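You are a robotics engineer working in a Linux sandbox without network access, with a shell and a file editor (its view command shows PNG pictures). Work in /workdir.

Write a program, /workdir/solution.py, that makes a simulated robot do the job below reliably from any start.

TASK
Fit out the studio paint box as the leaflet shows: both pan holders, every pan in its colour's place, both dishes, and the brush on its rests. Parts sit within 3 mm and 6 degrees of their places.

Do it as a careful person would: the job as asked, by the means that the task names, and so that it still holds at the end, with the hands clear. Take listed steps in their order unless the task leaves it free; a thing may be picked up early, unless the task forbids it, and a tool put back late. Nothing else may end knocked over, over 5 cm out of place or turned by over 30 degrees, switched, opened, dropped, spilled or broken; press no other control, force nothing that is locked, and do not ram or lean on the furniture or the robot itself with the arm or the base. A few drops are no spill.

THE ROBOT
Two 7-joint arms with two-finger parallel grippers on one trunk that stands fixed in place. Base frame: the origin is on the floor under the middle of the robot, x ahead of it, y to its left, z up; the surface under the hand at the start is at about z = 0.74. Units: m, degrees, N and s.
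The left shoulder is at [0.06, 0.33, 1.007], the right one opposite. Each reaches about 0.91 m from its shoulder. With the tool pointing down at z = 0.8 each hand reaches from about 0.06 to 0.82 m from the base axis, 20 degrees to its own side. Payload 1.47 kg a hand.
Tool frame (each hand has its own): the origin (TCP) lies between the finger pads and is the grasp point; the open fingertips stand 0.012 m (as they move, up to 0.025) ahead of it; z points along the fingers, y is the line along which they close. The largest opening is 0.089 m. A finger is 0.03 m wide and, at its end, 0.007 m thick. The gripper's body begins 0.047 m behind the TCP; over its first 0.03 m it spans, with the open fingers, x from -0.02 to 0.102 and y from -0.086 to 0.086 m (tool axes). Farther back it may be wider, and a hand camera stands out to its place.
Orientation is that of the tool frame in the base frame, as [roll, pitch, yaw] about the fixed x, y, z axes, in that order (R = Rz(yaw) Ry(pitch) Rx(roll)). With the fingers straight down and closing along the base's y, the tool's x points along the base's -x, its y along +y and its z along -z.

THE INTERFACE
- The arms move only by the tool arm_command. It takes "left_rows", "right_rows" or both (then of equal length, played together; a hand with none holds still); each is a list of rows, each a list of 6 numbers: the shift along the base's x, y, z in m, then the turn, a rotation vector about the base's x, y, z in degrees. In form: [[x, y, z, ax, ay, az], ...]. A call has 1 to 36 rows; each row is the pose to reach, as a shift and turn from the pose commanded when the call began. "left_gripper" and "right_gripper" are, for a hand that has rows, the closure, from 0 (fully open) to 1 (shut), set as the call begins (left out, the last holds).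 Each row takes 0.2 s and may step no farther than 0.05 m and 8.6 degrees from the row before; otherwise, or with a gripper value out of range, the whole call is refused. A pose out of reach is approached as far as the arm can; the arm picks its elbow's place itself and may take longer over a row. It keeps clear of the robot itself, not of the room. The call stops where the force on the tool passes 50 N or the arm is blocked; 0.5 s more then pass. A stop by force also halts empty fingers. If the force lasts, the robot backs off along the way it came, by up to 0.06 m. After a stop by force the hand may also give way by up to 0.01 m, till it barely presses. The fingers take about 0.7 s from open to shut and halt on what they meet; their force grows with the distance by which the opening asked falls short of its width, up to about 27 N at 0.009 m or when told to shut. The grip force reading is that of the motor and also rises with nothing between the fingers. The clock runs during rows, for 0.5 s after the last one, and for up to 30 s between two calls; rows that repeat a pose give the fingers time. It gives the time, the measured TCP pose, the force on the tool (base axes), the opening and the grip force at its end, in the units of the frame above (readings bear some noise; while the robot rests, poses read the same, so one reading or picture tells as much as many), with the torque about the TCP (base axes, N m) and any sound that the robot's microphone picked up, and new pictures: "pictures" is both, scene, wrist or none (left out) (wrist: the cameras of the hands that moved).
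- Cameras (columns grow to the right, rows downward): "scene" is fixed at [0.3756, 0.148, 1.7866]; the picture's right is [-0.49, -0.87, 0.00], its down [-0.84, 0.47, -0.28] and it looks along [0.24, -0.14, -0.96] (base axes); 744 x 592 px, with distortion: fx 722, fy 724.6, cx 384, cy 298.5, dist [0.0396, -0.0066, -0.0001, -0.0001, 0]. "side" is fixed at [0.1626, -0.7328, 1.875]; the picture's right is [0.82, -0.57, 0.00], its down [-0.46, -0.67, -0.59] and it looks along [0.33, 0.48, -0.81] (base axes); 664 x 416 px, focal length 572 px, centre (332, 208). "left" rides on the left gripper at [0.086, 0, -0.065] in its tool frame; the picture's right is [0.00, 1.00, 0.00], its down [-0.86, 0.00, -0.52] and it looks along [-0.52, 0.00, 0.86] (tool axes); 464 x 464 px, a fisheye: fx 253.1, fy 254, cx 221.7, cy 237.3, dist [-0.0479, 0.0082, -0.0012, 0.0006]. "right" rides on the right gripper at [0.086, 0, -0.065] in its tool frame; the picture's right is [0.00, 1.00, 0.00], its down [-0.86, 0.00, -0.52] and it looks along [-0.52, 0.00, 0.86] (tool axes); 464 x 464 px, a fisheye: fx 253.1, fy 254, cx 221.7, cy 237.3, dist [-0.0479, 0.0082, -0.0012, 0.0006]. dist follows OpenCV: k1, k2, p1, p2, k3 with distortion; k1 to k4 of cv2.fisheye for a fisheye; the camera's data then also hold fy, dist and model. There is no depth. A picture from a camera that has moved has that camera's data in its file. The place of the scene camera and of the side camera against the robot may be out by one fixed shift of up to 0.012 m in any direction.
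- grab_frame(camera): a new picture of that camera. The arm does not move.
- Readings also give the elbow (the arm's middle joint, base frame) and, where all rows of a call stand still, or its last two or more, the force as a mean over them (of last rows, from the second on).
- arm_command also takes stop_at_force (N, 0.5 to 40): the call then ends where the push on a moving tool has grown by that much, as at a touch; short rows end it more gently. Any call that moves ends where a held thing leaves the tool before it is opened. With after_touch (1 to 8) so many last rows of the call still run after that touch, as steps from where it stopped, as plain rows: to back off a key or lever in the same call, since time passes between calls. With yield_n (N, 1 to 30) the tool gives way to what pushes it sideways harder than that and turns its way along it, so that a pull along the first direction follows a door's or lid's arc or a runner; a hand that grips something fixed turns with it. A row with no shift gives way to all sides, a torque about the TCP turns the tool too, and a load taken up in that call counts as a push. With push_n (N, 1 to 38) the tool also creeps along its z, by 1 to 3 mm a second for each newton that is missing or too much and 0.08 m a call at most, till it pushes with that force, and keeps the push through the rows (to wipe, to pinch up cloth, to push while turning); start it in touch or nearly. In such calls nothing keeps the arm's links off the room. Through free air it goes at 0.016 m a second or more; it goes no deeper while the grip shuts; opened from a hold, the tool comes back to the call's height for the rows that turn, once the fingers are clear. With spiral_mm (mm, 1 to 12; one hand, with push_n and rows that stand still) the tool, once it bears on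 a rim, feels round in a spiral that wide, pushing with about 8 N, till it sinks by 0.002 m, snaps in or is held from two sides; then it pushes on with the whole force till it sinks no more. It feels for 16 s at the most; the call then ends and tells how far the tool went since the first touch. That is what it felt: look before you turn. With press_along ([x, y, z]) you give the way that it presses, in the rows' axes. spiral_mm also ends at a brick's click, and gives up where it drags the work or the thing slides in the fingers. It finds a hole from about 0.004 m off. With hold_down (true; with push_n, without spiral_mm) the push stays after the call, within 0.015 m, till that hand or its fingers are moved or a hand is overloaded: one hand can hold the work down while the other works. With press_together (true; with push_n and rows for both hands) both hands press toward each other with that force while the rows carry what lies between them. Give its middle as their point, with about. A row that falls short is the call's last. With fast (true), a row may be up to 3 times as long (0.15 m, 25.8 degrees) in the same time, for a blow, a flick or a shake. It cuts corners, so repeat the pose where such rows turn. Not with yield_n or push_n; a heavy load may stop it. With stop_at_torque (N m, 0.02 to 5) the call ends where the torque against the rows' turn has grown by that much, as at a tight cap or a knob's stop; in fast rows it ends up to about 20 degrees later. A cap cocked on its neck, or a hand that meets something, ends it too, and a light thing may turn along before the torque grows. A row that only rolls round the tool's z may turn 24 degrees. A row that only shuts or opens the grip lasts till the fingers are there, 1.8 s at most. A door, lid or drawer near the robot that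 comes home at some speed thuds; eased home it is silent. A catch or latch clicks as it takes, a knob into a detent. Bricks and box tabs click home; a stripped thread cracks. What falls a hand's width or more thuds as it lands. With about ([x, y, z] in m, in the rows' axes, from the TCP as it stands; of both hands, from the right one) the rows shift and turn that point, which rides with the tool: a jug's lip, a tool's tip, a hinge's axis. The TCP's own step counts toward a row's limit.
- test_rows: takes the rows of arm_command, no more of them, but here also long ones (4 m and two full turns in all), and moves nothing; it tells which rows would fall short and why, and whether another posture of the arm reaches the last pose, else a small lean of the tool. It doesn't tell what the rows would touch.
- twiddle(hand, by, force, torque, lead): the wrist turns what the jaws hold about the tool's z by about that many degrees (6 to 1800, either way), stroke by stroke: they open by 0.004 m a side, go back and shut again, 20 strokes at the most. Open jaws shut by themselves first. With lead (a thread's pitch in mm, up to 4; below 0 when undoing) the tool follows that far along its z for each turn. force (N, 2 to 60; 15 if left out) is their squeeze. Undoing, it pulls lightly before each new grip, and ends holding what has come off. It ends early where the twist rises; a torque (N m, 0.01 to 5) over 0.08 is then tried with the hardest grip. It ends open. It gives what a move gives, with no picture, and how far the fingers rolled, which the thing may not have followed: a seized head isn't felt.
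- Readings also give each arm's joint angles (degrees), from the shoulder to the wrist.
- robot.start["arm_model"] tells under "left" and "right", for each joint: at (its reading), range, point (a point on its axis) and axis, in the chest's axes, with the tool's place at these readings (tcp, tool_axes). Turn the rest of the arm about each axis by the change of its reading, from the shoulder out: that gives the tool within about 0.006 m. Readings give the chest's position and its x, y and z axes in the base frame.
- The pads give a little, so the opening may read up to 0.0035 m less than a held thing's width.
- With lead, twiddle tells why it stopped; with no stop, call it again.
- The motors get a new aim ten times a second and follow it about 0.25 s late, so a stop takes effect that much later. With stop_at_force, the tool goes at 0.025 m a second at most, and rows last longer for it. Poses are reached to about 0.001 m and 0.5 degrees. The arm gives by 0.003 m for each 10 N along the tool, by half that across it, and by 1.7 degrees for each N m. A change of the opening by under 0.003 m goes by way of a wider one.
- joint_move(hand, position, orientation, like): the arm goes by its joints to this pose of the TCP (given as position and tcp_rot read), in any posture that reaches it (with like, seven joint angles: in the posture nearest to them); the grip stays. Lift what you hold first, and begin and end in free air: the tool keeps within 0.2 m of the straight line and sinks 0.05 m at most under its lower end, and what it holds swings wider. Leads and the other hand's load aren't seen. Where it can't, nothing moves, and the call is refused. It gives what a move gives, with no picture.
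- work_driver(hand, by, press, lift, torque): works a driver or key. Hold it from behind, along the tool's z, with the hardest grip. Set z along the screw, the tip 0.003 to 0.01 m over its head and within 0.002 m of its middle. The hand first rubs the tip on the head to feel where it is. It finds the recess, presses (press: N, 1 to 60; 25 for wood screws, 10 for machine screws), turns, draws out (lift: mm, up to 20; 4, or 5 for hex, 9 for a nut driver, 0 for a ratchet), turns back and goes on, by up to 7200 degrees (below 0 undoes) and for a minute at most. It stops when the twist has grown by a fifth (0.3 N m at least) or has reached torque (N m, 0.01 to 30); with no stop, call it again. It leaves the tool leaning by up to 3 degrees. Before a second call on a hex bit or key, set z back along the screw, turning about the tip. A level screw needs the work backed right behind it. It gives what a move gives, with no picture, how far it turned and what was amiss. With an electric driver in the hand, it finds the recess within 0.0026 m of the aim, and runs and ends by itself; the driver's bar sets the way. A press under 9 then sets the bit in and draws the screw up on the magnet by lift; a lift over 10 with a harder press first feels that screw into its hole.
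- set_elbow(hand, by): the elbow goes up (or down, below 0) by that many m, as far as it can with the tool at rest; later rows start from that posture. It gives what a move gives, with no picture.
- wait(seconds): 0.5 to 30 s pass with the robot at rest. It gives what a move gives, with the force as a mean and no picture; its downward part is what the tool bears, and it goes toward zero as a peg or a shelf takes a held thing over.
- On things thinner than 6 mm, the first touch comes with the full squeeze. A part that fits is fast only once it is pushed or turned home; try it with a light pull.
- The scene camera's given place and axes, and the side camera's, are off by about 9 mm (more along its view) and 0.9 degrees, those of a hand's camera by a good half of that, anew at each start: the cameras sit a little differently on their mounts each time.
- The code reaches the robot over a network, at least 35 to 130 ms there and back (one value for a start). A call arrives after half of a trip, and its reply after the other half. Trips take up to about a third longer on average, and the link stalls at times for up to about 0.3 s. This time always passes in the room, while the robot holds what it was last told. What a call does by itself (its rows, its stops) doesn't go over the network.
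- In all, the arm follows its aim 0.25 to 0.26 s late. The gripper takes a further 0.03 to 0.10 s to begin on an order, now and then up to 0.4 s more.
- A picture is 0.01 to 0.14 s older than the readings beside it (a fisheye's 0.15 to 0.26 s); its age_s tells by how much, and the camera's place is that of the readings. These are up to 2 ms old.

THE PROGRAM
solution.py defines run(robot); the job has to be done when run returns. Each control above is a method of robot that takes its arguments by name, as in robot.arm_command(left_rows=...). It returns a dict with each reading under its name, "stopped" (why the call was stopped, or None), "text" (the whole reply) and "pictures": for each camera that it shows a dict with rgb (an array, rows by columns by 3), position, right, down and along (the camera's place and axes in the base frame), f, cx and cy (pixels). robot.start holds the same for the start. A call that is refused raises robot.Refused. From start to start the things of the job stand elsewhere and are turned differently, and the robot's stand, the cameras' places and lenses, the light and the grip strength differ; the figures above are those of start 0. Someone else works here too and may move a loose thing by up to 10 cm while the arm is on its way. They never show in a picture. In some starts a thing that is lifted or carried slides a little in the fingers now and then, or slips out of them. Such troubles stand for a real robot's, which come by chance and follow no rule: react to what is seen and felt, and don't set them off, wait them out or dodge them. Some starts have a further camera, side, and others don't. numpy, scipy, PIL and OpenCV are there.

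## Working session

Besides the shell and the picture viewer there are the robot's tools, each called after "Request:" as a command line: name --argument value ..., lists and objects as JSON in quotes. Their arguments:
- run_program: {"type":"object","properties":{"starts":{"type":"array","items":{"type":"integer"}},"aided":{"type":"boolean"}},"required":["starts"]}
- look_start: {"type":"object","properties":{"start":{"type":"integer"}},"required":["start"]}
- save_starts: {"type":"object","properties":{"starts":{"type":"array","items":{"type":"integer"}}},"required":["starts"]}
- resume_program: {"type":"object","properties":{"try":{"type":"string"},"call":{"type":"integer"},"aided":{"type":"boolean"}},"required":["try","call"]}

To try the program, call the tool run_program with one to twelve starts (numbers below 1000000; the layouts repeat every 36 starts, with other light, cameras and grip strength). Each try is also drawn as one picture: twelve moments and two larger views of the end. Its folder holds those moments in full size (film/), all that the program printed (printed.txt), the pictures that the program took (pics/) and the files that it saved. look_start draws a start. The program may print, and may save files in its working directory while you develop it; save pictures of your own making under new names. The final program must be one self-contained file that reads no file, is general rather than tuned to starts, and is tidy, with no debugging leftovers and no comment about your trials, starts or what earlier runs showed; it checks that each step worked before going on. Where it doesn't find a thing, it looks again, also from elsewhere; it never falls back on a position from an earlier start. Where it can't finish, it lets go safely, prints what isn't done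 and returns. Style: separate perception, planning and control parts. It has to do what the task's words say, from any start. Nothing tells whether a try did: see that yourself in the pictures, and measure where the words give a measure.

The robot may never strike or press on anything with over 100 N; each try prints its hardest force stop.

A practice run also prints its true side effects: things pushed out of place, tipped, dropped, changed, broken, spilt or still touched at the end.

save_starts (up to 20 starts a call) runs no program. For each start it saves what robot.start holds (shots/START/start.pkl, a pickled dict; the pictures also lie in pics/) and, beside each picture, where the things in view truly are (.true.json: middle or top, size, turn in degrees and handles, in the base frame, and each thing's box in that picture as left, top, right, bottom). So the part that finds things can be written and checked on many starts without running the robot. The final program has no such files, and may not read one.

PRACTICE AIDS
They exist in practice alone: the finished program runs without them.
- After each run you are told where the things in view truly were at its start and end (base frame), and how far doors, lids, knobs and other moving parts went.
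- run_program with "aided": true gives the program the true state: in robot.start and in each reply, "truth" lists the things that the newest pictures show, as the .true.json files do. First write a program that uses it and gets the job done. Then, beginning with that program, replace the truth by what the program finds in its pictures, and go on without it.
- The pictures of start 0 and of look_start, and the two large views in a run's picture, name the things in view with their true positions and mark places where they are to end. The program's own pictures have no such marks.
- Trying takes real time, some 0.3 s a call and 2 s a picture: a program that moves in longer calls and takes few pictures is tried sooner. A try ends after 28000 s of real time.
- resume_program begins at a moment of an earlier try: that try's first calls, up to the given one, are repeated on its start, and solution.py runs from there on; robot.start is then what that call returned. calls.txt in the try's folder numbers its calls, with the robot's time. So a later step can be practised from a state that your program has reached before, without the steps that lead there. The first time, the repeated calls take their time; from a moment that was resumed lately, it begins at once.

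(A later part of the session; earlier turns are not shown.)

```bash
cd /workdir && ls -la . src dev && wc -l src/*.py dev/*.py
```

```text
.:
total 68
drwxr-xr-x 10 agent agent  4096 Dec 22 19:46 .
drwxr-xr-x 22 root  root   4096 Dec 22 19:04 ..
drwxr-xr-x 17 agent agent  4096 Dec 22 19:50 data
drwxr-xr-x  2 agent agent  4096 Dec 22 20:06 dev
drwxr-xr-x  2 agent agent  4096 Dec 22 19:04 pics
drwxr-xr-x 21 agent agent  4096 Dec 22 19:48 runs
drwxr-xr-x 38 agent agent  4096 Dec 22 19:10 shots
-rw-r--r--  1 agent agent 23050 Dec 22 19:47 solution.py
drwxr-xr-x  2 agent agent  4096 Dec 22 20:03 src
drwxr-xr-x  3 agent agent  4096 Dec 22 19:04 start0
drwxr-xr-x  2 agent agent  4096 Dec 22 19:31 v

dev:
total 120
drwxr-xr-x  2 agent agent 4096 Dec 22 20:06 .
drwxr-xr-x 10 agent agent 4096 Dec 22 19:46 ..
-rw-r--r--  1 agent agent  176 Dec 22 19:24 cal5L.npy
-rw-r--r--  1 agent agent  176 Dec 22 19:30 cal6L.npy
-rw-r--r--  1 agent agent  176 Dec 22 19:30 cal6R.npy
-rw-r--r--  1 agent agent 2002 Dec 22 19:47 collect.py
-rw-r--r--  1 agent agent 1550 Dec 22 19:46 data.py
-rw-r--r--  1 agent agent 1291 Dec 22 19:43 fake.py
-rw-r--r--  1 agent agent 1284 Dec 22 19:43 hook.py
-rw-r--r--  1 agent agent 1498 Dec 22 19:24 m1.py
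-rw-r--r--  1 agent agent 1926 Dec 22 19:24 m2.py
-rw-r--r--  1 agent agent  822 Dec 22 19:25 m3.py
-rw-r--r--  1 agent agent 1507 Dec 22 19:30 m4.py
-rw-r--r--  1 agent agent 1902 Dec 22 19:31 m5.py
-rw-r--r--  1 agent agent  647 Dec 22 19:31 m6.py
-rw-r--r--  1 agent agent 2275 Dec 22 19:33 m7.py
-rw-r--r--  1 agent agent  776 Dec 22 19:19 mont.py
-rw-r--r--  1 agent agent  615 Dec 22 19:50 t1.py
-rw-r--r--  1 agent agent  928 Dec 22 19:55 t2.py
-rw-r--r--  1 agent agent  809 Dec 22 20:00 t3.py
-rw-r--r--  1 agent agent 1341 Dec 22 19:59 t4.py
-rw-r--r--  1 agent agent 1897 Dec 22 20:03 t5.py
-rw-r--r--  1 agent agent 2125 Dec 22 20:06 t6.py
-rw-r--r--  1 agent agent  966 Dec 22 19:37 t_reach.py
-rw-r--r--  1 agent agent 5940 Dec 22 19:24 vlib.py
-rw-r--r--  1 agent agent 1031 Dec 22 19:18 x1.py
-rw-r--r--  1 agent agent 2662 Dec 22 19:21 x2.py
-rw-r--r--  1 agent agent 3795 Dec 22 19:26 x3.py
-rw-r--r--  1 agent agent 2990 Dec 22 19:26 xlib.py

src:
total 72
drwxr-xr-x  2 agent agent 4096 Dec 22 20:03 .
drwxr-xr-x 10 agent agent 4096 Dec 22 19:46 ..
-rw-r--r--  1 agent agent 6803 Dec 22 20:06 00_head.py
-rw-r--r--  1 agent agent 1684 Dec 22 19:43 10_hand.py
-rw-r--r--  1 agent agent 7782 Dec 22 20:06 12_shapes.py
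-rw-r--r--  1 agent agent 3789 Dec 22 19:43 20_camera.py
-rw-r--r--  1 agent agent 7974 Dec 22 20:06 22_fit.py
-rw-r--r--  1 agent agent 9467 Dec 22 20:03 24_find.py
-rw-r--r--  1 agent agent 4883 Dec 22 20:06 26_pans.py
-rw-r--r--  1 agent agent 4201 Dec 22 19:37 30_reach.py
-rw-r--r--  1 agent agent 3296 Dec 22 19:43 40_control.py
  185 src/00_head.py
   38 src/10_hand.py
  172 src/12_shapes.py
   89 src/20_camera.py
  147 src/22_fit.py
  174 src/24_find.py
   93 src/26_pans.py
   83 src/30_reach.py
   69 src/40_control.py
   37 dev/collect.py
   29 dev/data.py
   22 dev/fake.py
   42 dev/hook.py
   27 dev/m1.py
   30 dev/m2.py
   16 dev/m3.py
   24 dev/m4.py
   27 dev/m5.py
    9 dev/m6.py
   37 dev/m7.py
   14 dev/mont.py
   14 dev/t1.py
   15 dev/t2.py
   11 dev/t3.py
   20 dev/t4.py
   30 dev/t5.py
   26 dev/t6.py
   12 dev/t_reach.py
   91 dev/vlib.py
   27 dev/x1.py
   48 dev/x2.py
   53 dev/x3.py
   53 dev/xlib.py
 1764 total
```

```bash
cd /workdir && cat src/00_head.py src/10_hand.py src/12_shapes.py
```

```text
"""Fit out the studio paint box as its leaflet shows.

The file has five parts: the known shapes, perception (pictures to poses), planning (poses to
grasps and paths), control (paths to robot calls) and the job itself. Lengths are in metres and
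angles in degrees; a pose is a 4 x 4 matrix, or a stack of them.
"""
import itertools
from dataclasses import dataclass, field, replace

import cv2
import numpy as np
from scipy.optimize import linear_sum_assignment
from scipy.spatial.transform import Rotation

MM = 1e-3
UP = np.array([0.0, 0.0, 1.0])
SIDES = ("left", "right")


# ----------------------------------------------------------------------------------------------
# Geometry
# ----------------------------------------------------------------------------------------------

def unit(v):
    v = np.asarray(v, float)
    return v / (np.linalg.norm(v, axis=-1, keepdims=True) + 1e-12)


def dot(a, b):
    return np.sum(a * b, axis=-1)


def wrap(angle, period=360.0):
    return (angle + period / 2) % period - period / 2


def pose(position=(0, 0, 0), turn=(0, 0, 0)):
    """The pose with this position and this rotation vector; both may be stacked."""
    position, turn = np.broadcast_arrays(np.asarray(position, float), np.asarray(turn, float))
    out = np.zeros(position.shape[:-1] + (4, 4))
    matrices = Rotation.from_rotvec(np.radians(turn).reshape(-1, 3)).as_matrix()
    out[..., :3, :3] = matrices.reshape(turn.shape + (3,))
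    out[..., :3, 3] = position
    out[..., 3, 3] = 1
    return out


def spin(axis, angle):
    """A turn about the x, y or z axis (0, 1, 2)."""
    return pose(turn=np.multiply.outer(angle, np.eye(3)[axis]))


def level(x, y, z, yaw=0.0):
    return pose(np.stack(np.broadcast_arrays(x, y, z), -1), np.multiply.outer(yaw, UP))


def inverse(frame):
    return np.linalg.inv(frame)


def origin(frame):
    return frame[..., :3, 3]


def turn_of(frame):
    """The rotation vector of a pose."""
    vectors = Rotation.from_matrix(frame[..., :3, :3].reshape(-1, 3, 3)).as_rotvec()
    return np.degrees(vectors).reshape(frame.shape[:-2] + (3,))


def yaw_of(frame):
    return np.degrees(np.arctan2(frame[..., 1, 0], frame[..., 0, 0]))


def lean_of(frame):
    """How far a pose's z axis is from upright."""
    return np.degrees(np.arccos(np.clip(frame[..., 2, 2], -1, 1)))


def rotate(frame, vectors):
    return vectors @ np.swapaxes(frame[..., :3, :3], -1, -2)


def transform(frame, points):
    return rotate(frame, points) + frame[..., None, :3, 3]


def nudge(frame, shift=(0, 0, 0), turn=(0, 0, 0)):
    """A pose shifted, and turned about its own origin, along the base's axes."""
    out = pose(turn=turn) @ frame
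    position = origin(frame) + np.asarray(shift, float)
    out = np.broadcast_to(out, np.broadcast_shapes(out.shape, position.shape[:-1] + (4, 4))).copy()
    out[..., :3, 3] = position
    return out


def turn_between(a, b):
    """The shortest rotation vector that takes the unit vector a to b."""
    axis = np.cross(a, b)
    return unit(axis) * np.degrees(np.arctan2(np.linalg.norm(axis, axis=-1), dot(a, b)))[..., None]


def grid(*values):
    """One flat array per argument, together running through every combination."""
    return [g.ravel() for g in np.meshgrid(*values, indexing="ij")]


CORNERS = np.array(list(itertools.product((-1.0, 1.0), repeat=3)))


class Solids:
    """A set of oriented blocks, for tests of clearance and of sight."""

    def __init__(self, frames=(), halves=()):
        self.frames = np.asarray(frames, float).reshape(-1, 4, 4)
        self.halves = np.asarray(halves, float).reshape(-1, 3)

    @classmethod
    def spanning(cls, *spans):
        """Blocks along the axes, each given as x0, x1, y0, y1, z0, z1 in mm."""
        spans = np.array(spans, float).reshape(-1, 3, 2) * MM
        return cls(pose(spans.mean(2)), np.ptp(spans, axis=2) / 2)

    @classmethod
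    def join(cls, sets):
        sets = [cls()] + list(sets)
        return cls(np.concatenate([s.frames for s in sets]), np.concatenate([s.halves for s in sets]))

    def __len__(self):
        return len(self.halves)

    def at(self, frame):
        return Solids(frame @ self.frames, self.halves)

    def grown(self, margin):
        return Solids(self.frames, np.maximum(self.halves + margin, 1e-5))

    def corners(self):
        return transform(self.frames, CORNERS * self.halves[:, None])

    def _local(self, points):
        return (points[..., None, :, :] - origin(self.frames)[:, None]) @ self.frames[:, :3, :3]

    def distances(self, points):
        """From each block (rows) to each point (columns)."""
        outside = np.abs(self._local(np.reshape(points, (-1, 3)))) - self.halves[:, None]
        return np.linalg.norm(np.maximum(outside, 0), axis=-1)

    def near(self, points, radius):
        keep = self.distances(points).min(1, initial=np.inf) < radius
        return Solids(self.frames[keep], self.halves[keep])

    def hide(self, eye, points):
        """Which points lie behind or inside a block, seen from the eye."""
        start = self._local(eye[None])
        span = self._local(points) - start + 1e-12
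        a, b = (-self.halves[:, None] - start) / span, (self.halves[:, None] - start) / span
        enter, leave = np.minimum(a, b).max(-1), np.maximum(a, b).min(-1)
        return np.any((enter < leave) & (enter < 1) & (leave > 0), axis=0)

    def clearance(self, movers, frames, limit=20 * MM):
        """The least gap to the blocks `movers` at each of these poses (below 0: overlap)."""
        placed = (frames.reshape(-1, 1, 4, 4) @ movers.frames).reshape(-1, 4, 4)
        halves = np.tile(movers.halves, (len(placed) // len(movers), 1))
        close = self.distances(origin(placed)) < np.linalg.norm(halves, axis=1) + limit
        i, j = np.nonzero(close)
        gaps = np.full(len(placed), limit)
        np.minimum.at(gaps, j, block_gaps(self.frames[i], self.halves[i], placed[j], halves[j]))
        return gaps.reshape(frames.shape[:-2] + (len(movers),)).min(-1)


def block_gaps(frames_a, halves_a, frames_b, halves_b):
    """The widest gap along any separating axis, for pairs of blocks."""
    to_a = np.swapaxes(frames_a[:, :3, :3], 1, 2)
    turn = to_a @ frames_b[:, :3, :3]
    shift = (to_a @ (origin(frames_b) - origin(frames_a))[..., None])[..., 0]
    own, other = np.broadcast_to(np.eye(3), turn.shape), np.swapaxes(turn, 1, 2)
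    crossed = np.cross(own[:, :, None], other[:, None]).reshape(-1, 9, 3)
    axes = np.concatenate([own, other, crossed], 1)
    length = np.linalg.norm(axes, axis=2)
    gaps = (np.abs(dot(axes, shift[:, None])) - dot(np.abs(axes), halves_a[:, None])
            - dot(np.abs(axes @ turn), halves_b[:, None]))
    return np.where(length > 0.05, gaps / np.maximum(length, 0.05), -np.inf).max(1, initial=-np.inf)


# ----------------------------------------------------------------------------------------------
# Known shapes: the hand
# ----------------------------------------------------------------------------------------------

OPENINGS = np.array([0, 17.9, 30.5, 44.5, 62, 89]) * MM
CLOSURES = np.array([1, 0.8, 0.65, 0.5, 0.3, 0])
TIP_REACHES = np.array([24.4, 25.5, 25.0, 23.6, 20.6, 12.5]) * MM
PAD_HALF_WIDTH = 15 * MM

HAND_BODY = Solids.spanning((-25, 25, -55, 55, -90, -47), (-38, 38, -55, 55, -140, -90),
                            (-58, -32, -17, 17, -125, -78), (-48, 48, -48, 48, -270, -140))
HAND_CAMERA = Solids.spanning((72, 110, -17, 17, -100, -61), (20, 80, -25, 25, -105, -68))


def closure_for(opening):
    return float(np.interp(opening, OPENINGS, CLOSURES))


def tip_reach(opening):
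    """How far the fingertips stand ahead of the TCP."""
    return np.interp(opening, OPENINGS, TIP_REACHES)


def finger_solids(opening, widest=None):
    """Both fingers in the tool frame; with `widest`, the room they sweep in opening to that."""
    widest = opening if widest is None else widest
    inner, outer = opening / MM / 2, widest / MM / 2
    tip = max(tip_reach(opening), tip_reach(widest)) / MM
    finger = [(-15, 15, inner, outer + 7, tip - 40, tip), (-8, 8, inner, outer + 13.5, tip - 40, tip - 7),
              (-13, 13, inner, outer + 30, tip - 53, tip - 38),
              (-13, 13, inner, min(outer + 52, 86), tip - 75, tip - 50)]
    return Solids.spanning(*finger, *[(x0, x1, -y1, -y0, z0, z1) for x0, x1, y0, y1, z0, z1 in finger])


def hand_solids(opening, widest=None):
    return Solids.join([finger_solids(opening, widest), HAND_BODY, HAND_CAMERA])


# ----------------------------------------------------------------------------------------------
# Known shapes: the kit and its surroundings (drawn in mm)
# ----------------------------------------------------------------------------------------------

@dataclass(eq=False)
class Edges:
    """Short straight pieces of a shape's edges.

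    Each has two ends, the normals of the faces on its left and right, and a sign: 1 if the left
    face looks lighter than what lies beyond the edge, -1 if darker, 0 if it may be either.
    `channels` mixes the colours in which that is judged. The edges of a `turned` shape are its
    outline, which faces the eye from any side of its x axis.
    """
    ends: np.ndarray
    faces: np.ndarray
    signs: np.ndarray
    channels: np.ndarray = field(default_factory=lambda: np.eye(3, dtype=np.float32))
    turned: bool = False

    @classmethod
    def join(cls, *sets):
        return cls(*(np.concatenate([getattr(s, key) for s in sets]) for key in ("ends", "faces", "signs")))

    @classmethod
    def outline(cls, corners, z, sign=0, hole=False):
        """The border of a face that looks up; its corners run anticlockwise."""
        points = np.c_[corners[::-1] if hole else corners, np.full(len(corners), z)] * MM
        ends = np.stack([points, np.roll(points, -1, 0)], 1)
        walls = np.cross(unit(ends[:, 1] - ends[:, 0]), UP)
        return cls(ends, np.stack([np.broadcast_to(UP, walls.shape), walls], 1), np.full(len(ends), sign))

    @classmethod
    def block(cls, size):
        ends, faces = [], []
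        for a, b in itertools.combinations(CORNERS, 2):
            if np.sum(a != b) == 1:
                ends.append(np.array([a, b]) * size / 2 * MM)
                faces.append(np.diag(a)[a == b])
        return cls(np.array(ends), np.array(faces), np.zeros(len(ends)))

    def at(self, frame):
        return replace(self, ends=transform(frame, self.ends), faces=rotate(frame, self.faces))

    def split(self, length):
        """The same edges in pieces of about this length."""
        counts = np.maximum(np.round(np.linalg.norm(self.ends[:, 1] - self.ends[:, 0], axis=1) / length), 1)
        index = np.repeat(np.arange(len(counts)), counts.astype(int))
        shares = np.concatenate([np.c_[np.arange(n), np.arange(n) + 1] / n for n in counts])[..., None]
        ends = self.ends[index, :1] * (1 - shares) + self.ends[index, 1:] * shares
        return replace(self, ends=ends, faces=self.faces[index], signs=self.signs[index])

    def facing(self, frames, eye):
        """The poses at which to draw these edges for an eye."""
        if not self.turned:
            return frames
        sight = ((eye - origin(frames))[..., None, :] @ frames[..., :3, :3])[..., 0, :]
        return frames @ spin(0, np.degrees(np.arctan2(-sight[..., 1], sight[..., 2])))


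def rectangle(length, width, x=0.0, y=0.0):
    return np.array([[-1, -1], [1, -1], [1, 1], [-1, 1]]) * [length / 2, width / 2] + [x, y]


def circle(radius, x=0.0, y=0.0, count=20):
    angles = np.arange(count) * 2 * np.pi / count
    return np.c_[np.cos(angles), np.sin(angles)] * radius * (1 + 3.3 / count ** 2) + [x, y]


@dataclass(eq=False)
class Shape:
    """What is known of a kind of thing. `size` is that of its main body, centred on its origin."""
    name: str
    size: np.ndarray
    edges: Edges
    solids: Solids

    def __post_init__(self):
        self.size = np.array(self.size) * MM


def pan_shape(name, width, length):
    edges = Edges.join(Edges.block(np.array([width, length, 10])),
                       Edges.outline(rectangle(width - 2.4, length - 2.4), 5, sign=-1))
    return Shape(name, (width, length, 10), edges,
                 Solids.spanning((-width / 2, width / 2, -length / 2, length / 2, -5, 5)))


def pocket_places(count):
    return (np.arange(count) - (count - 1) / 2) * 186 / count


def holder_shape(name, pan, count):
    pocket, width = pan.size[:2] / MM + 1.6, pan.size[1] / MM + 8
    edges = Edges.join(Edges.outline(rectangle(200, width), 4, sign=1),
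                       *[Edges.outline(rectangle(*pocket, x), 4, sign=1, hole=True) for x in pocket_places(count)])
    solids = Solids.spanning((-100, 100, -width / 2, width / 2, -4, 4),
                             (-100, -97, -8, 8, 4, 18), (97, 100, -8, 8, 4, 18))
    return Shape(name, (200, width, 8), edges.split(25 * MM), solids)


def dish_shape():
    edges = Edges.join(Edges.outline(circle(27), 9.5, sign=1), Edges.outline(circle(23.5), 10.5, sign=1, hole=True))
    bands = Solids.join([Solids.spanning((-27, 27, -7.3, 7.3, 2, 11), (-22, 22, -6, 6, -11, 2)).at(spin(2, angle))
                         for angle in range(0, 180, 30)])
    return Shape("dish", (54, 54, 22), edges, bands)


def brush_shape():
    corners = np.array([[-48, -5], [34.5, -5], [50, -0.5], [50, 0.5], [34.5, 5], [-48, 5]])
    golden = np.array([[1.0], [0.0], [-1.0]], np.float32)
    edges = replace(Edges.outline(corners, 0, sign=1), channels=golden, turned=True).split(10 * MM)
    return Shape("brush", (96, 10, 10), edges, Solids.spanning((-48, 50, -5, 5, -5, 5)))


def rest_solids(y=0.0, z=0.0):
    """The two forks that bear the brush, standing at this height."""
    forks = [(x - 3, x + 3, y0, y1, z, z + height) for x in (-22, 22)
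             for y0, y1, height in ((y - 8.5, y + 8.5, 6), (y - 8.5, y - 5.5, 12), (y + 5.5, y + 8.5, 12))]
    return Solids.spanning(*forks)


def box_shape():
    """The origin is the middle of the top face."""
    hollows = [rectangle(202, 40, 0, 56), rectangle(202, 29, 0, 5), circle(23, -83, -50), circle(23, 83, -50)]
    edges = Edges.join(Edges.outline(rectangle(232, 168), 0),
                       *[Edges.outline(h, 0, sign=1, hole=True) for h in hollows])
    solids = Solids.join([Solids.spanning((-116, 116, -84, 84, -18, 0)), rest_solids(-50)])
    return Shape("box", (232, 168, 18), edges.split(16 * MM), solids)


def leaflet_shape():
    """The origin is the middle of the lower edge; the board leans away along y."""
    edges = Edges.join(*[Edges.outline(rectangle(x1 - x0, y1 - y0, (x0 + x1) / 2, (y0 + y1) / 2), 0, sign=-1)
                         for x0, x1, y0, y1 in LEAFLET_PANELS])
    solids = Solids.join([Solids.spanning((-211, 211, 6, 306, -8, 0)).at(LEAFLET_SLOPE),
                          Solids.spanning((-211, 211, 5, 175, 0, 5), (-2000, 2000, 175, 200, 0, 1000))])
    return Shape("leaflet", (420, 297, 0), edges.split(20 * MM).at(LEAFLET_SLOPE), solids)


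LEAFLET_SLOPE = spin(0, 60)
LEAFLET_PANELS = ((57, 194.3, 21.3, 120.3), (-94, 43, 33.7, 120.3))

FULL_PAN, HALF_PAN = pan_shape("full pan", 19, 30), pan_shape("half pan", 16, 19)
FULL_HOLDER, HALF_HOLDER = holder_shape("full pan holder", FULL_PAN, 7), holder_shape("half pan holder", HALF_PAN, 8)
DISH, BRUSH, BOX, LEAFLET = dish_shape(), brush_shape(), box_shape(), leaflet_shape()
MAT = Shape("mat", (230, 230, 9), Edges.block(np.array([230, 230, 9])).split(20 * MM),
            Solids.spanning((-115, 115, -115, 115, -4.5, 4.5)))
STRIP = Shape("strip", (8, 86, 10), Edges.block(np.array([8, 86, 10])).split(20 * MM),
              Solids.spanning((-4, 4, -43, 43, -5, 5)))
CRADLE = Shape("cradle", (50, 17, 12), Edges.join(*[Edges.outline(rectangle(6, 17, x), 10) for x in (-22, 22)]),
               rest_solids())
PANS, HOLDERS = (FULL_PAN, HALF_PAN), (FULL_HOLDER, HALF_HOLDER)


@dataclass(eq=False)
class Thing:
    """A shape at a pose; a pan also has the colour that was seen and the name that it was given."""
    shape: Shape
    frame: np.ndarray
    quality: float = 1.0
    tint: np.ndarray = None
    paint: str = None

    @property
    def position(self):
        return origin(self.frame)

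    @property
    def solids(self):
        return self.shape.solids.at(self.frame)
```

```bash
cd /workdir && cat src/20_camera.py src/22_fit.py
```

```text
# ----------------------------------------------------------------------------------------------
# Perception: the hand cameras
# ----------------------------------------------------------------------------------------------

class Camera:
    """A fisheye camera on a hand: its lens, its mount in the tool frame and its colour cast."""

    FIELD = 58.0

    def __init__(self, data, tool):
        self.focal = np.array([data["f"], data["fy"]], np.float32)
        self.centre = np.array([data["cx"], data["cy"]], np.float32)
        self.bend = np.array(data["dist"], np.float32)
        self.shape = data["rgb"].shape[:2]
        frame = pose(data["position"])
        frame[:3, :3] = Rotation.from_matrix(np.c_[data["right"], data["down"], data["along"]]).as_matrix()
        self.mount = inverse(tool) @ frame
        self.balance = np.ones(3, np.float32)
        self._masks = {}

    def _stretch(self, angle):
        square = angle * angle
        k = self.bend
        return 1 + square * (k[0] + square * (k[1] + square * (k[2] + square * k[3])))

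    def pixels(self, local):
        """Where points given in the camera's own frame appear."""
        radius = np.hypot(local[..., 0], local[..., 1]) + 1e-9
        angle = np.minimum(np.arctan2(radius, local[..., 2]), 1.5)
        return local[..., :2] * (angle * self._stretch(angle) / radius)[..., None] * self.focal + self.centre

    def rays(self, pixels):
        offset = (pixels - self.centre) / self.focal
        radius = np.linalg.norm(offset, axis=-1, keepdims=True) + 1e-9
        angle = radius
        for _ in range(6):
            angle = radius / self._stretch(angle)
        return np.concatenate([offset / radius * np.sin(angle), np.cos(angle)], -1)

    def mask(self, opening):
        """1 where the picture shows the room, 0 at its rim and where the hand is in the way."""
        key = round(opening / MM)
        if key not in self._masks:
            rows, columns = self.shape
            rays = self.rays(np.stack(np.meshgrid(np.arange(0, columns, 2), np.arange(0, rows, 2)), -1) + 0.5)
            hand = Solids.join([finger_solids(opening).grown(0.8 * MM), HAND_BODY])
            hidden = hand.hide(origin(self.mount), transform(self.mount, rays.reshape(-1, 3)))
            free = ~hidden.reshape(rays.shape[:2]) & (rays[..., 2] > np.cos(np.radians(self.FIELD)))
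            free = cv2.resize(free.astype(np.uint8), (columns, rows), interpolation=cv2.INTER_NEAREST)
            free = cv2.erode(free, np.ones((5, 5), np.uint8), borderValue=0)
            self._masks[key] = free.astype(np.float32)
        return self._masks[key]


def sample(image, pixels):
    """The image's values at these places, 0 outside it."""
    flat = np.ascontiguousarray(pixels, np.float32).reshape(-1, 2)
    padded = np.zeros((len(flat) // 1024 + 1, 1024, 2), np.float32)
    padded.reshape(-1, 2)[:len(flat)] = flat
    values = cv2.remap(image, padded, None, cv2.INTER_LINEAR)
    return values.reshape((-1,) + image.shape[2:])[:len(flat)].reshape(pixels.shape[:-1] + image.shape[2:])


class Picture:
    """One picture of a hand camera, with the tool pose at which it was taken."""

    def __init__(self, camera, rgb, tool, opening):
        self.camera, self.rgb, self.tool, self.opening = camera, rgb, tool, opening

    @property
    def frame(self):
        return self.tool @ self.camera.mount

    @property
    def eye(self):
        return origin(self.frame)

    @property
    def image(self):
        return self.rgb * self.camera.balance

    def project(self, points):
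        frame = self.frame.astype(points.dtype)
        return self.camera.pixels((points - origin(frame)) @ frame[:3, :3])

    def shows(self, pixels):
        return sample(self.camera.mask(self.opening), pixels) > 0.99


# ----------------------------------------------------------------------------------------------
# Perception: matching a shape's edges to pictures
# ----------------------------------------------------------------------------------------------

FREE, LEVEL, SLIDING = [0, 1, 2, 3, 4, 5], [0, 1, 2, 5], [0, 1, 5]


def best_pictures(pictures, point, count, cover=Solids()):
    """The nearest pictures that show this point."""
    showing = [p for p in pictures if p.shows(p.project(point[None]))[0] and not cover.hide(p.eye, point[None])[0]]
    return sorted(showing, key=lambda p: np.linalg.norm(p.eye - point))[:count]


def draw_edges(edges, frames, picture):
    """For each pose and edge piece: its ends in the picture, and whether it shows as a clear edge."""
    to_camera = (inverse(picture.frame) @ edges.facing(frames, picture.eye)).astype(np.float32)
    local = transform(to_camera, edges.ends.reshape(-1, 3).astype(np.float32))
    pixels = picture.camera.pixels(local).reshape(len(frames), -1, 2, 2)
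    eye = -(origin(to_camera)[:, None] @ to_camera[:, :3, :3])[:, 0]
    heights = eye @ edges.faces.reshape(-1, 3).T - dot(edges.faces, edges.ends[:, :1]).ravel()
    facing = heights.reshape(len(frames), -1, 2) / np.linalg.norm(eye, axis=1)[:, None, None]
    left, right = facing[..., 0], facing[..., 1]
    clear = np.where(edges.signs != 0, left > 0.2, np.maximum(left, right) > 0.15)
    return pixels, clear & picture.shows((pixels[:, :, 0] + pixels[:, :, 1]) / 2)


def across(pixels):
    """The lengths of pieces in a picture, and the unit vectors to their left."""
    span = pixels[..., 1, :] - pixels[..., 0, :]
    length = np.hypot(span[..., 0], span[..., 1]) + 1e-6
    return length, span[..., ::-1] * np.array([1, -1], np.float32) / length[..., None]


def contrast(difference, signs):
    """The size of a colour difference, counting only channels that have the expected sign."""
    difference = np.where(signs[..., None] * difference < 0, 0, difference)
    return np.sqrt(np.einsum("...i,...i", difference, difference) / difference.shape[-1])


class EdgeScore:
    """Rates poses of a shape from 0 to 1 by how much of its edges these pictures show."""

    FIRM = 0.12

    def __init__(self, pictures, width=1.2):
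        self.pictures, self.width = pictures, width
        self.images = [np.log(cv2.GaussianBlur(p.image, (0, 0), width * 0.55) + 0.1) for p in pictures]

    def __call__(self, edges, frames):
        flat = frames.reshape(-1, 4, 4)
        found, sought = np.zeros(len(flat)), np.full(len(flat), 10.0)
        for picture, image in zip(self.pictures, self.images):
            pixels, clear = draw_edges(edges, flat, picture)
            pose_index, piece = np.nonzero(clear)
            pixels = pixels[clear]
            length, left = across(pixels)
            difference = 0
            for share in (0.2, 0.5, 0.8):
                spot = pixels[:, 0] * share + pixels[:, 1] * (1 - share)
                difference += sample(image, spot + self.width * left) - sample(image, spot - self.width * left)
            strength = contrast(difference @ edges.channels / 3, edges.signs[piece].astype(np.float32)) ** 1.5
            found += np.bincount(pose_index, length * strength / (strength + self.FIRM ** 1.5), len(flat))
            sought += np.bincount(pose_index, length, len(flat))
        return (found / sought).reshape(frames.shape[:-2])

    def climb(self, edges, frames, shift, turn, moves=FREE, rounds=6, count=40):
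        """Improve each of these poses by random trials that grow finer; also gives their scores."""
        random = np.random.default_rng(0)
        spread = np.isin(np.arange(6), moves) * np.repeat([shift, turn], 3)
        rows = np.arange(len(frames))
        for done in range(rounds):
            steps = random.normal(size=(len(frames), count, 6)) * spread * 0.3 ** (done / (rounds - 1))
            steps[:, 0] = 0
            trials = nudge(frames[:, None], steps[..., :3], steps[..., 3:])
            scores = self(edges, trials)
            best = np.take_along_axis(steps, np.argsort(-scores, 1)[:, :4, None], 1).mean(1)
            trials[:, 0] = nudge(frames, best[:, :3], best[:, 3:])
            scores[:, 0] = self(edges, trials[:, 0])
            frames, values = trials[rows, scores.argmax(1)], scores.max(1)
        return frames, values


def match_edges(edges, frame, picture, reach, cover):
    """Look across each edge piece for the edge in the picture: points, targets, directions, weights."""
    pixels, clear = (a[0] for a in draw_edges(edges, frame[None], picture))
    placed = edges.at(edges.facing(frame, picture.eye))
    points = placed.ends.mean(1)
    slant = dot(placed.faces, unit(picture.eye - points)[:, None]).min(1)
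    clear &= ((edges.signs != 0) | (slant < 0) | (slant > 0.2)) & ~cover.hide(picture.eye, points)
    points, pixels, signs = points[clear], pixels[clear], edges.signs[clear]
    length, left = across(pixels)
    middle = picture.project(points)
    offsets = np.arange(-reach - 1, reach + 1.01, 0.25)
    spots = (middle[:, None, None] + left[:, None, None] * offsets[:, None, None]
             + (pixels[:, 1] - pixels[:, 0])[:, None, None] * np.linspace(-0.35, 0.35, 7)[:, None])
    profile = sample(picture.image, spots).mean(2)
    slope = contrast((profile[:, 6:] - profile[:, :-6]) @ edges.channels, signs[:, None])
    offsets = offsets[3:-3]
    peaks = (slope[:, 1:-1] >= slope[:, :-2]) & (slope[:, 1:-1] > slope[:, 2:])
    index = np.argmax(peaks * slope[:, 1:-1] * np.exp(-0.5 * (offsets[1:-1] / reach) ** 2), 1) + 1
    rows = np.arange(len(index))
    before, top, after = slope[rows, index - 1], slope[rows, index], slope[rows, index + 1]
    offset = offsets[index] + 0.125 * np.clip((before - after) / (before - 2 * top + after - 1e-9), -1, 1)
    relative = top / (profile.mean((1, 2)) + 0.1)
    weights = peaks[rows, index - 1] * np.minimum(length / 10, 1.5) * relative ** 2 / (relative ** 2 + 0.1 ** 2)
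    return points, middle + left * offset[:, None], left, weights


def fit(shape, frame, pictures, moves, reaches=(3, 2, 1.5), cover=Solids(), cameras=()):
    """Move a shape until its edges meet those in the pictures; the mounts of `cameras` are fitted too.

    Gives the pose, and the share of the edges that were then found in place.
    """
    edges = shape.edges.split(max(shape.size.max() / 12, 8 * MM))
    scales = np.repeat([MM, 1.0], 3)
    quality = 0.0
    for reach in reaches:
        matches = [match_edges(edges, frame, p, reach, cover) for p in pictures]
        weights = np.concatenate([np.zeros(0)] + [m[3] for m in matches])
        if weights.sum() < 2:
            return frame, 0.0
        mounts = [camera.mount for camera in cameras]

        def apply(change):
            step = np.zeros(6)
            step[moves] = change[:len(moves)]
            for camera, mount, part in zip(cameras, mounts, change[len(moves):].reshape(-1, 6) * scales):
                camera.mount = mount @ pose(part[:3], part[3:])
            return nudge(frame, step[:3] * MM, step[3:])

        def misses(change):
            motion = apply(change) @ inverse(frame)
            return np.concatenate([dot(p.project(transform(motion, points)) - targets, left)
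                                   for p, (points, targets, left, _) in zip(pictures, matches)])

        count = len(moves) + 6 * len(cameras)
        start = misses(np.zeros(count))
        slopes = np.stack([(misses(0.1 * row) - start) / 0.1 for row in np.eye(count)], 1)
        change = np.zeros(count)
        for tolerance in reach * np.array([1, 0.5, 0.3, 0.25, 0.25]):
            trust = weights / (1 + ((start + slopes @ change) / tolerance) ** 2)
            change = -np.linalg.solve(slopes.T * trust @ slopes + 0.02 * np.eye(count), slopes.T * trust @ start)
        found = (weights > 0.1) & (np.abs(start + slopes @ change) < 0.8)
        frame, quality = apply(change), found.mean()
    return frame, quality
```

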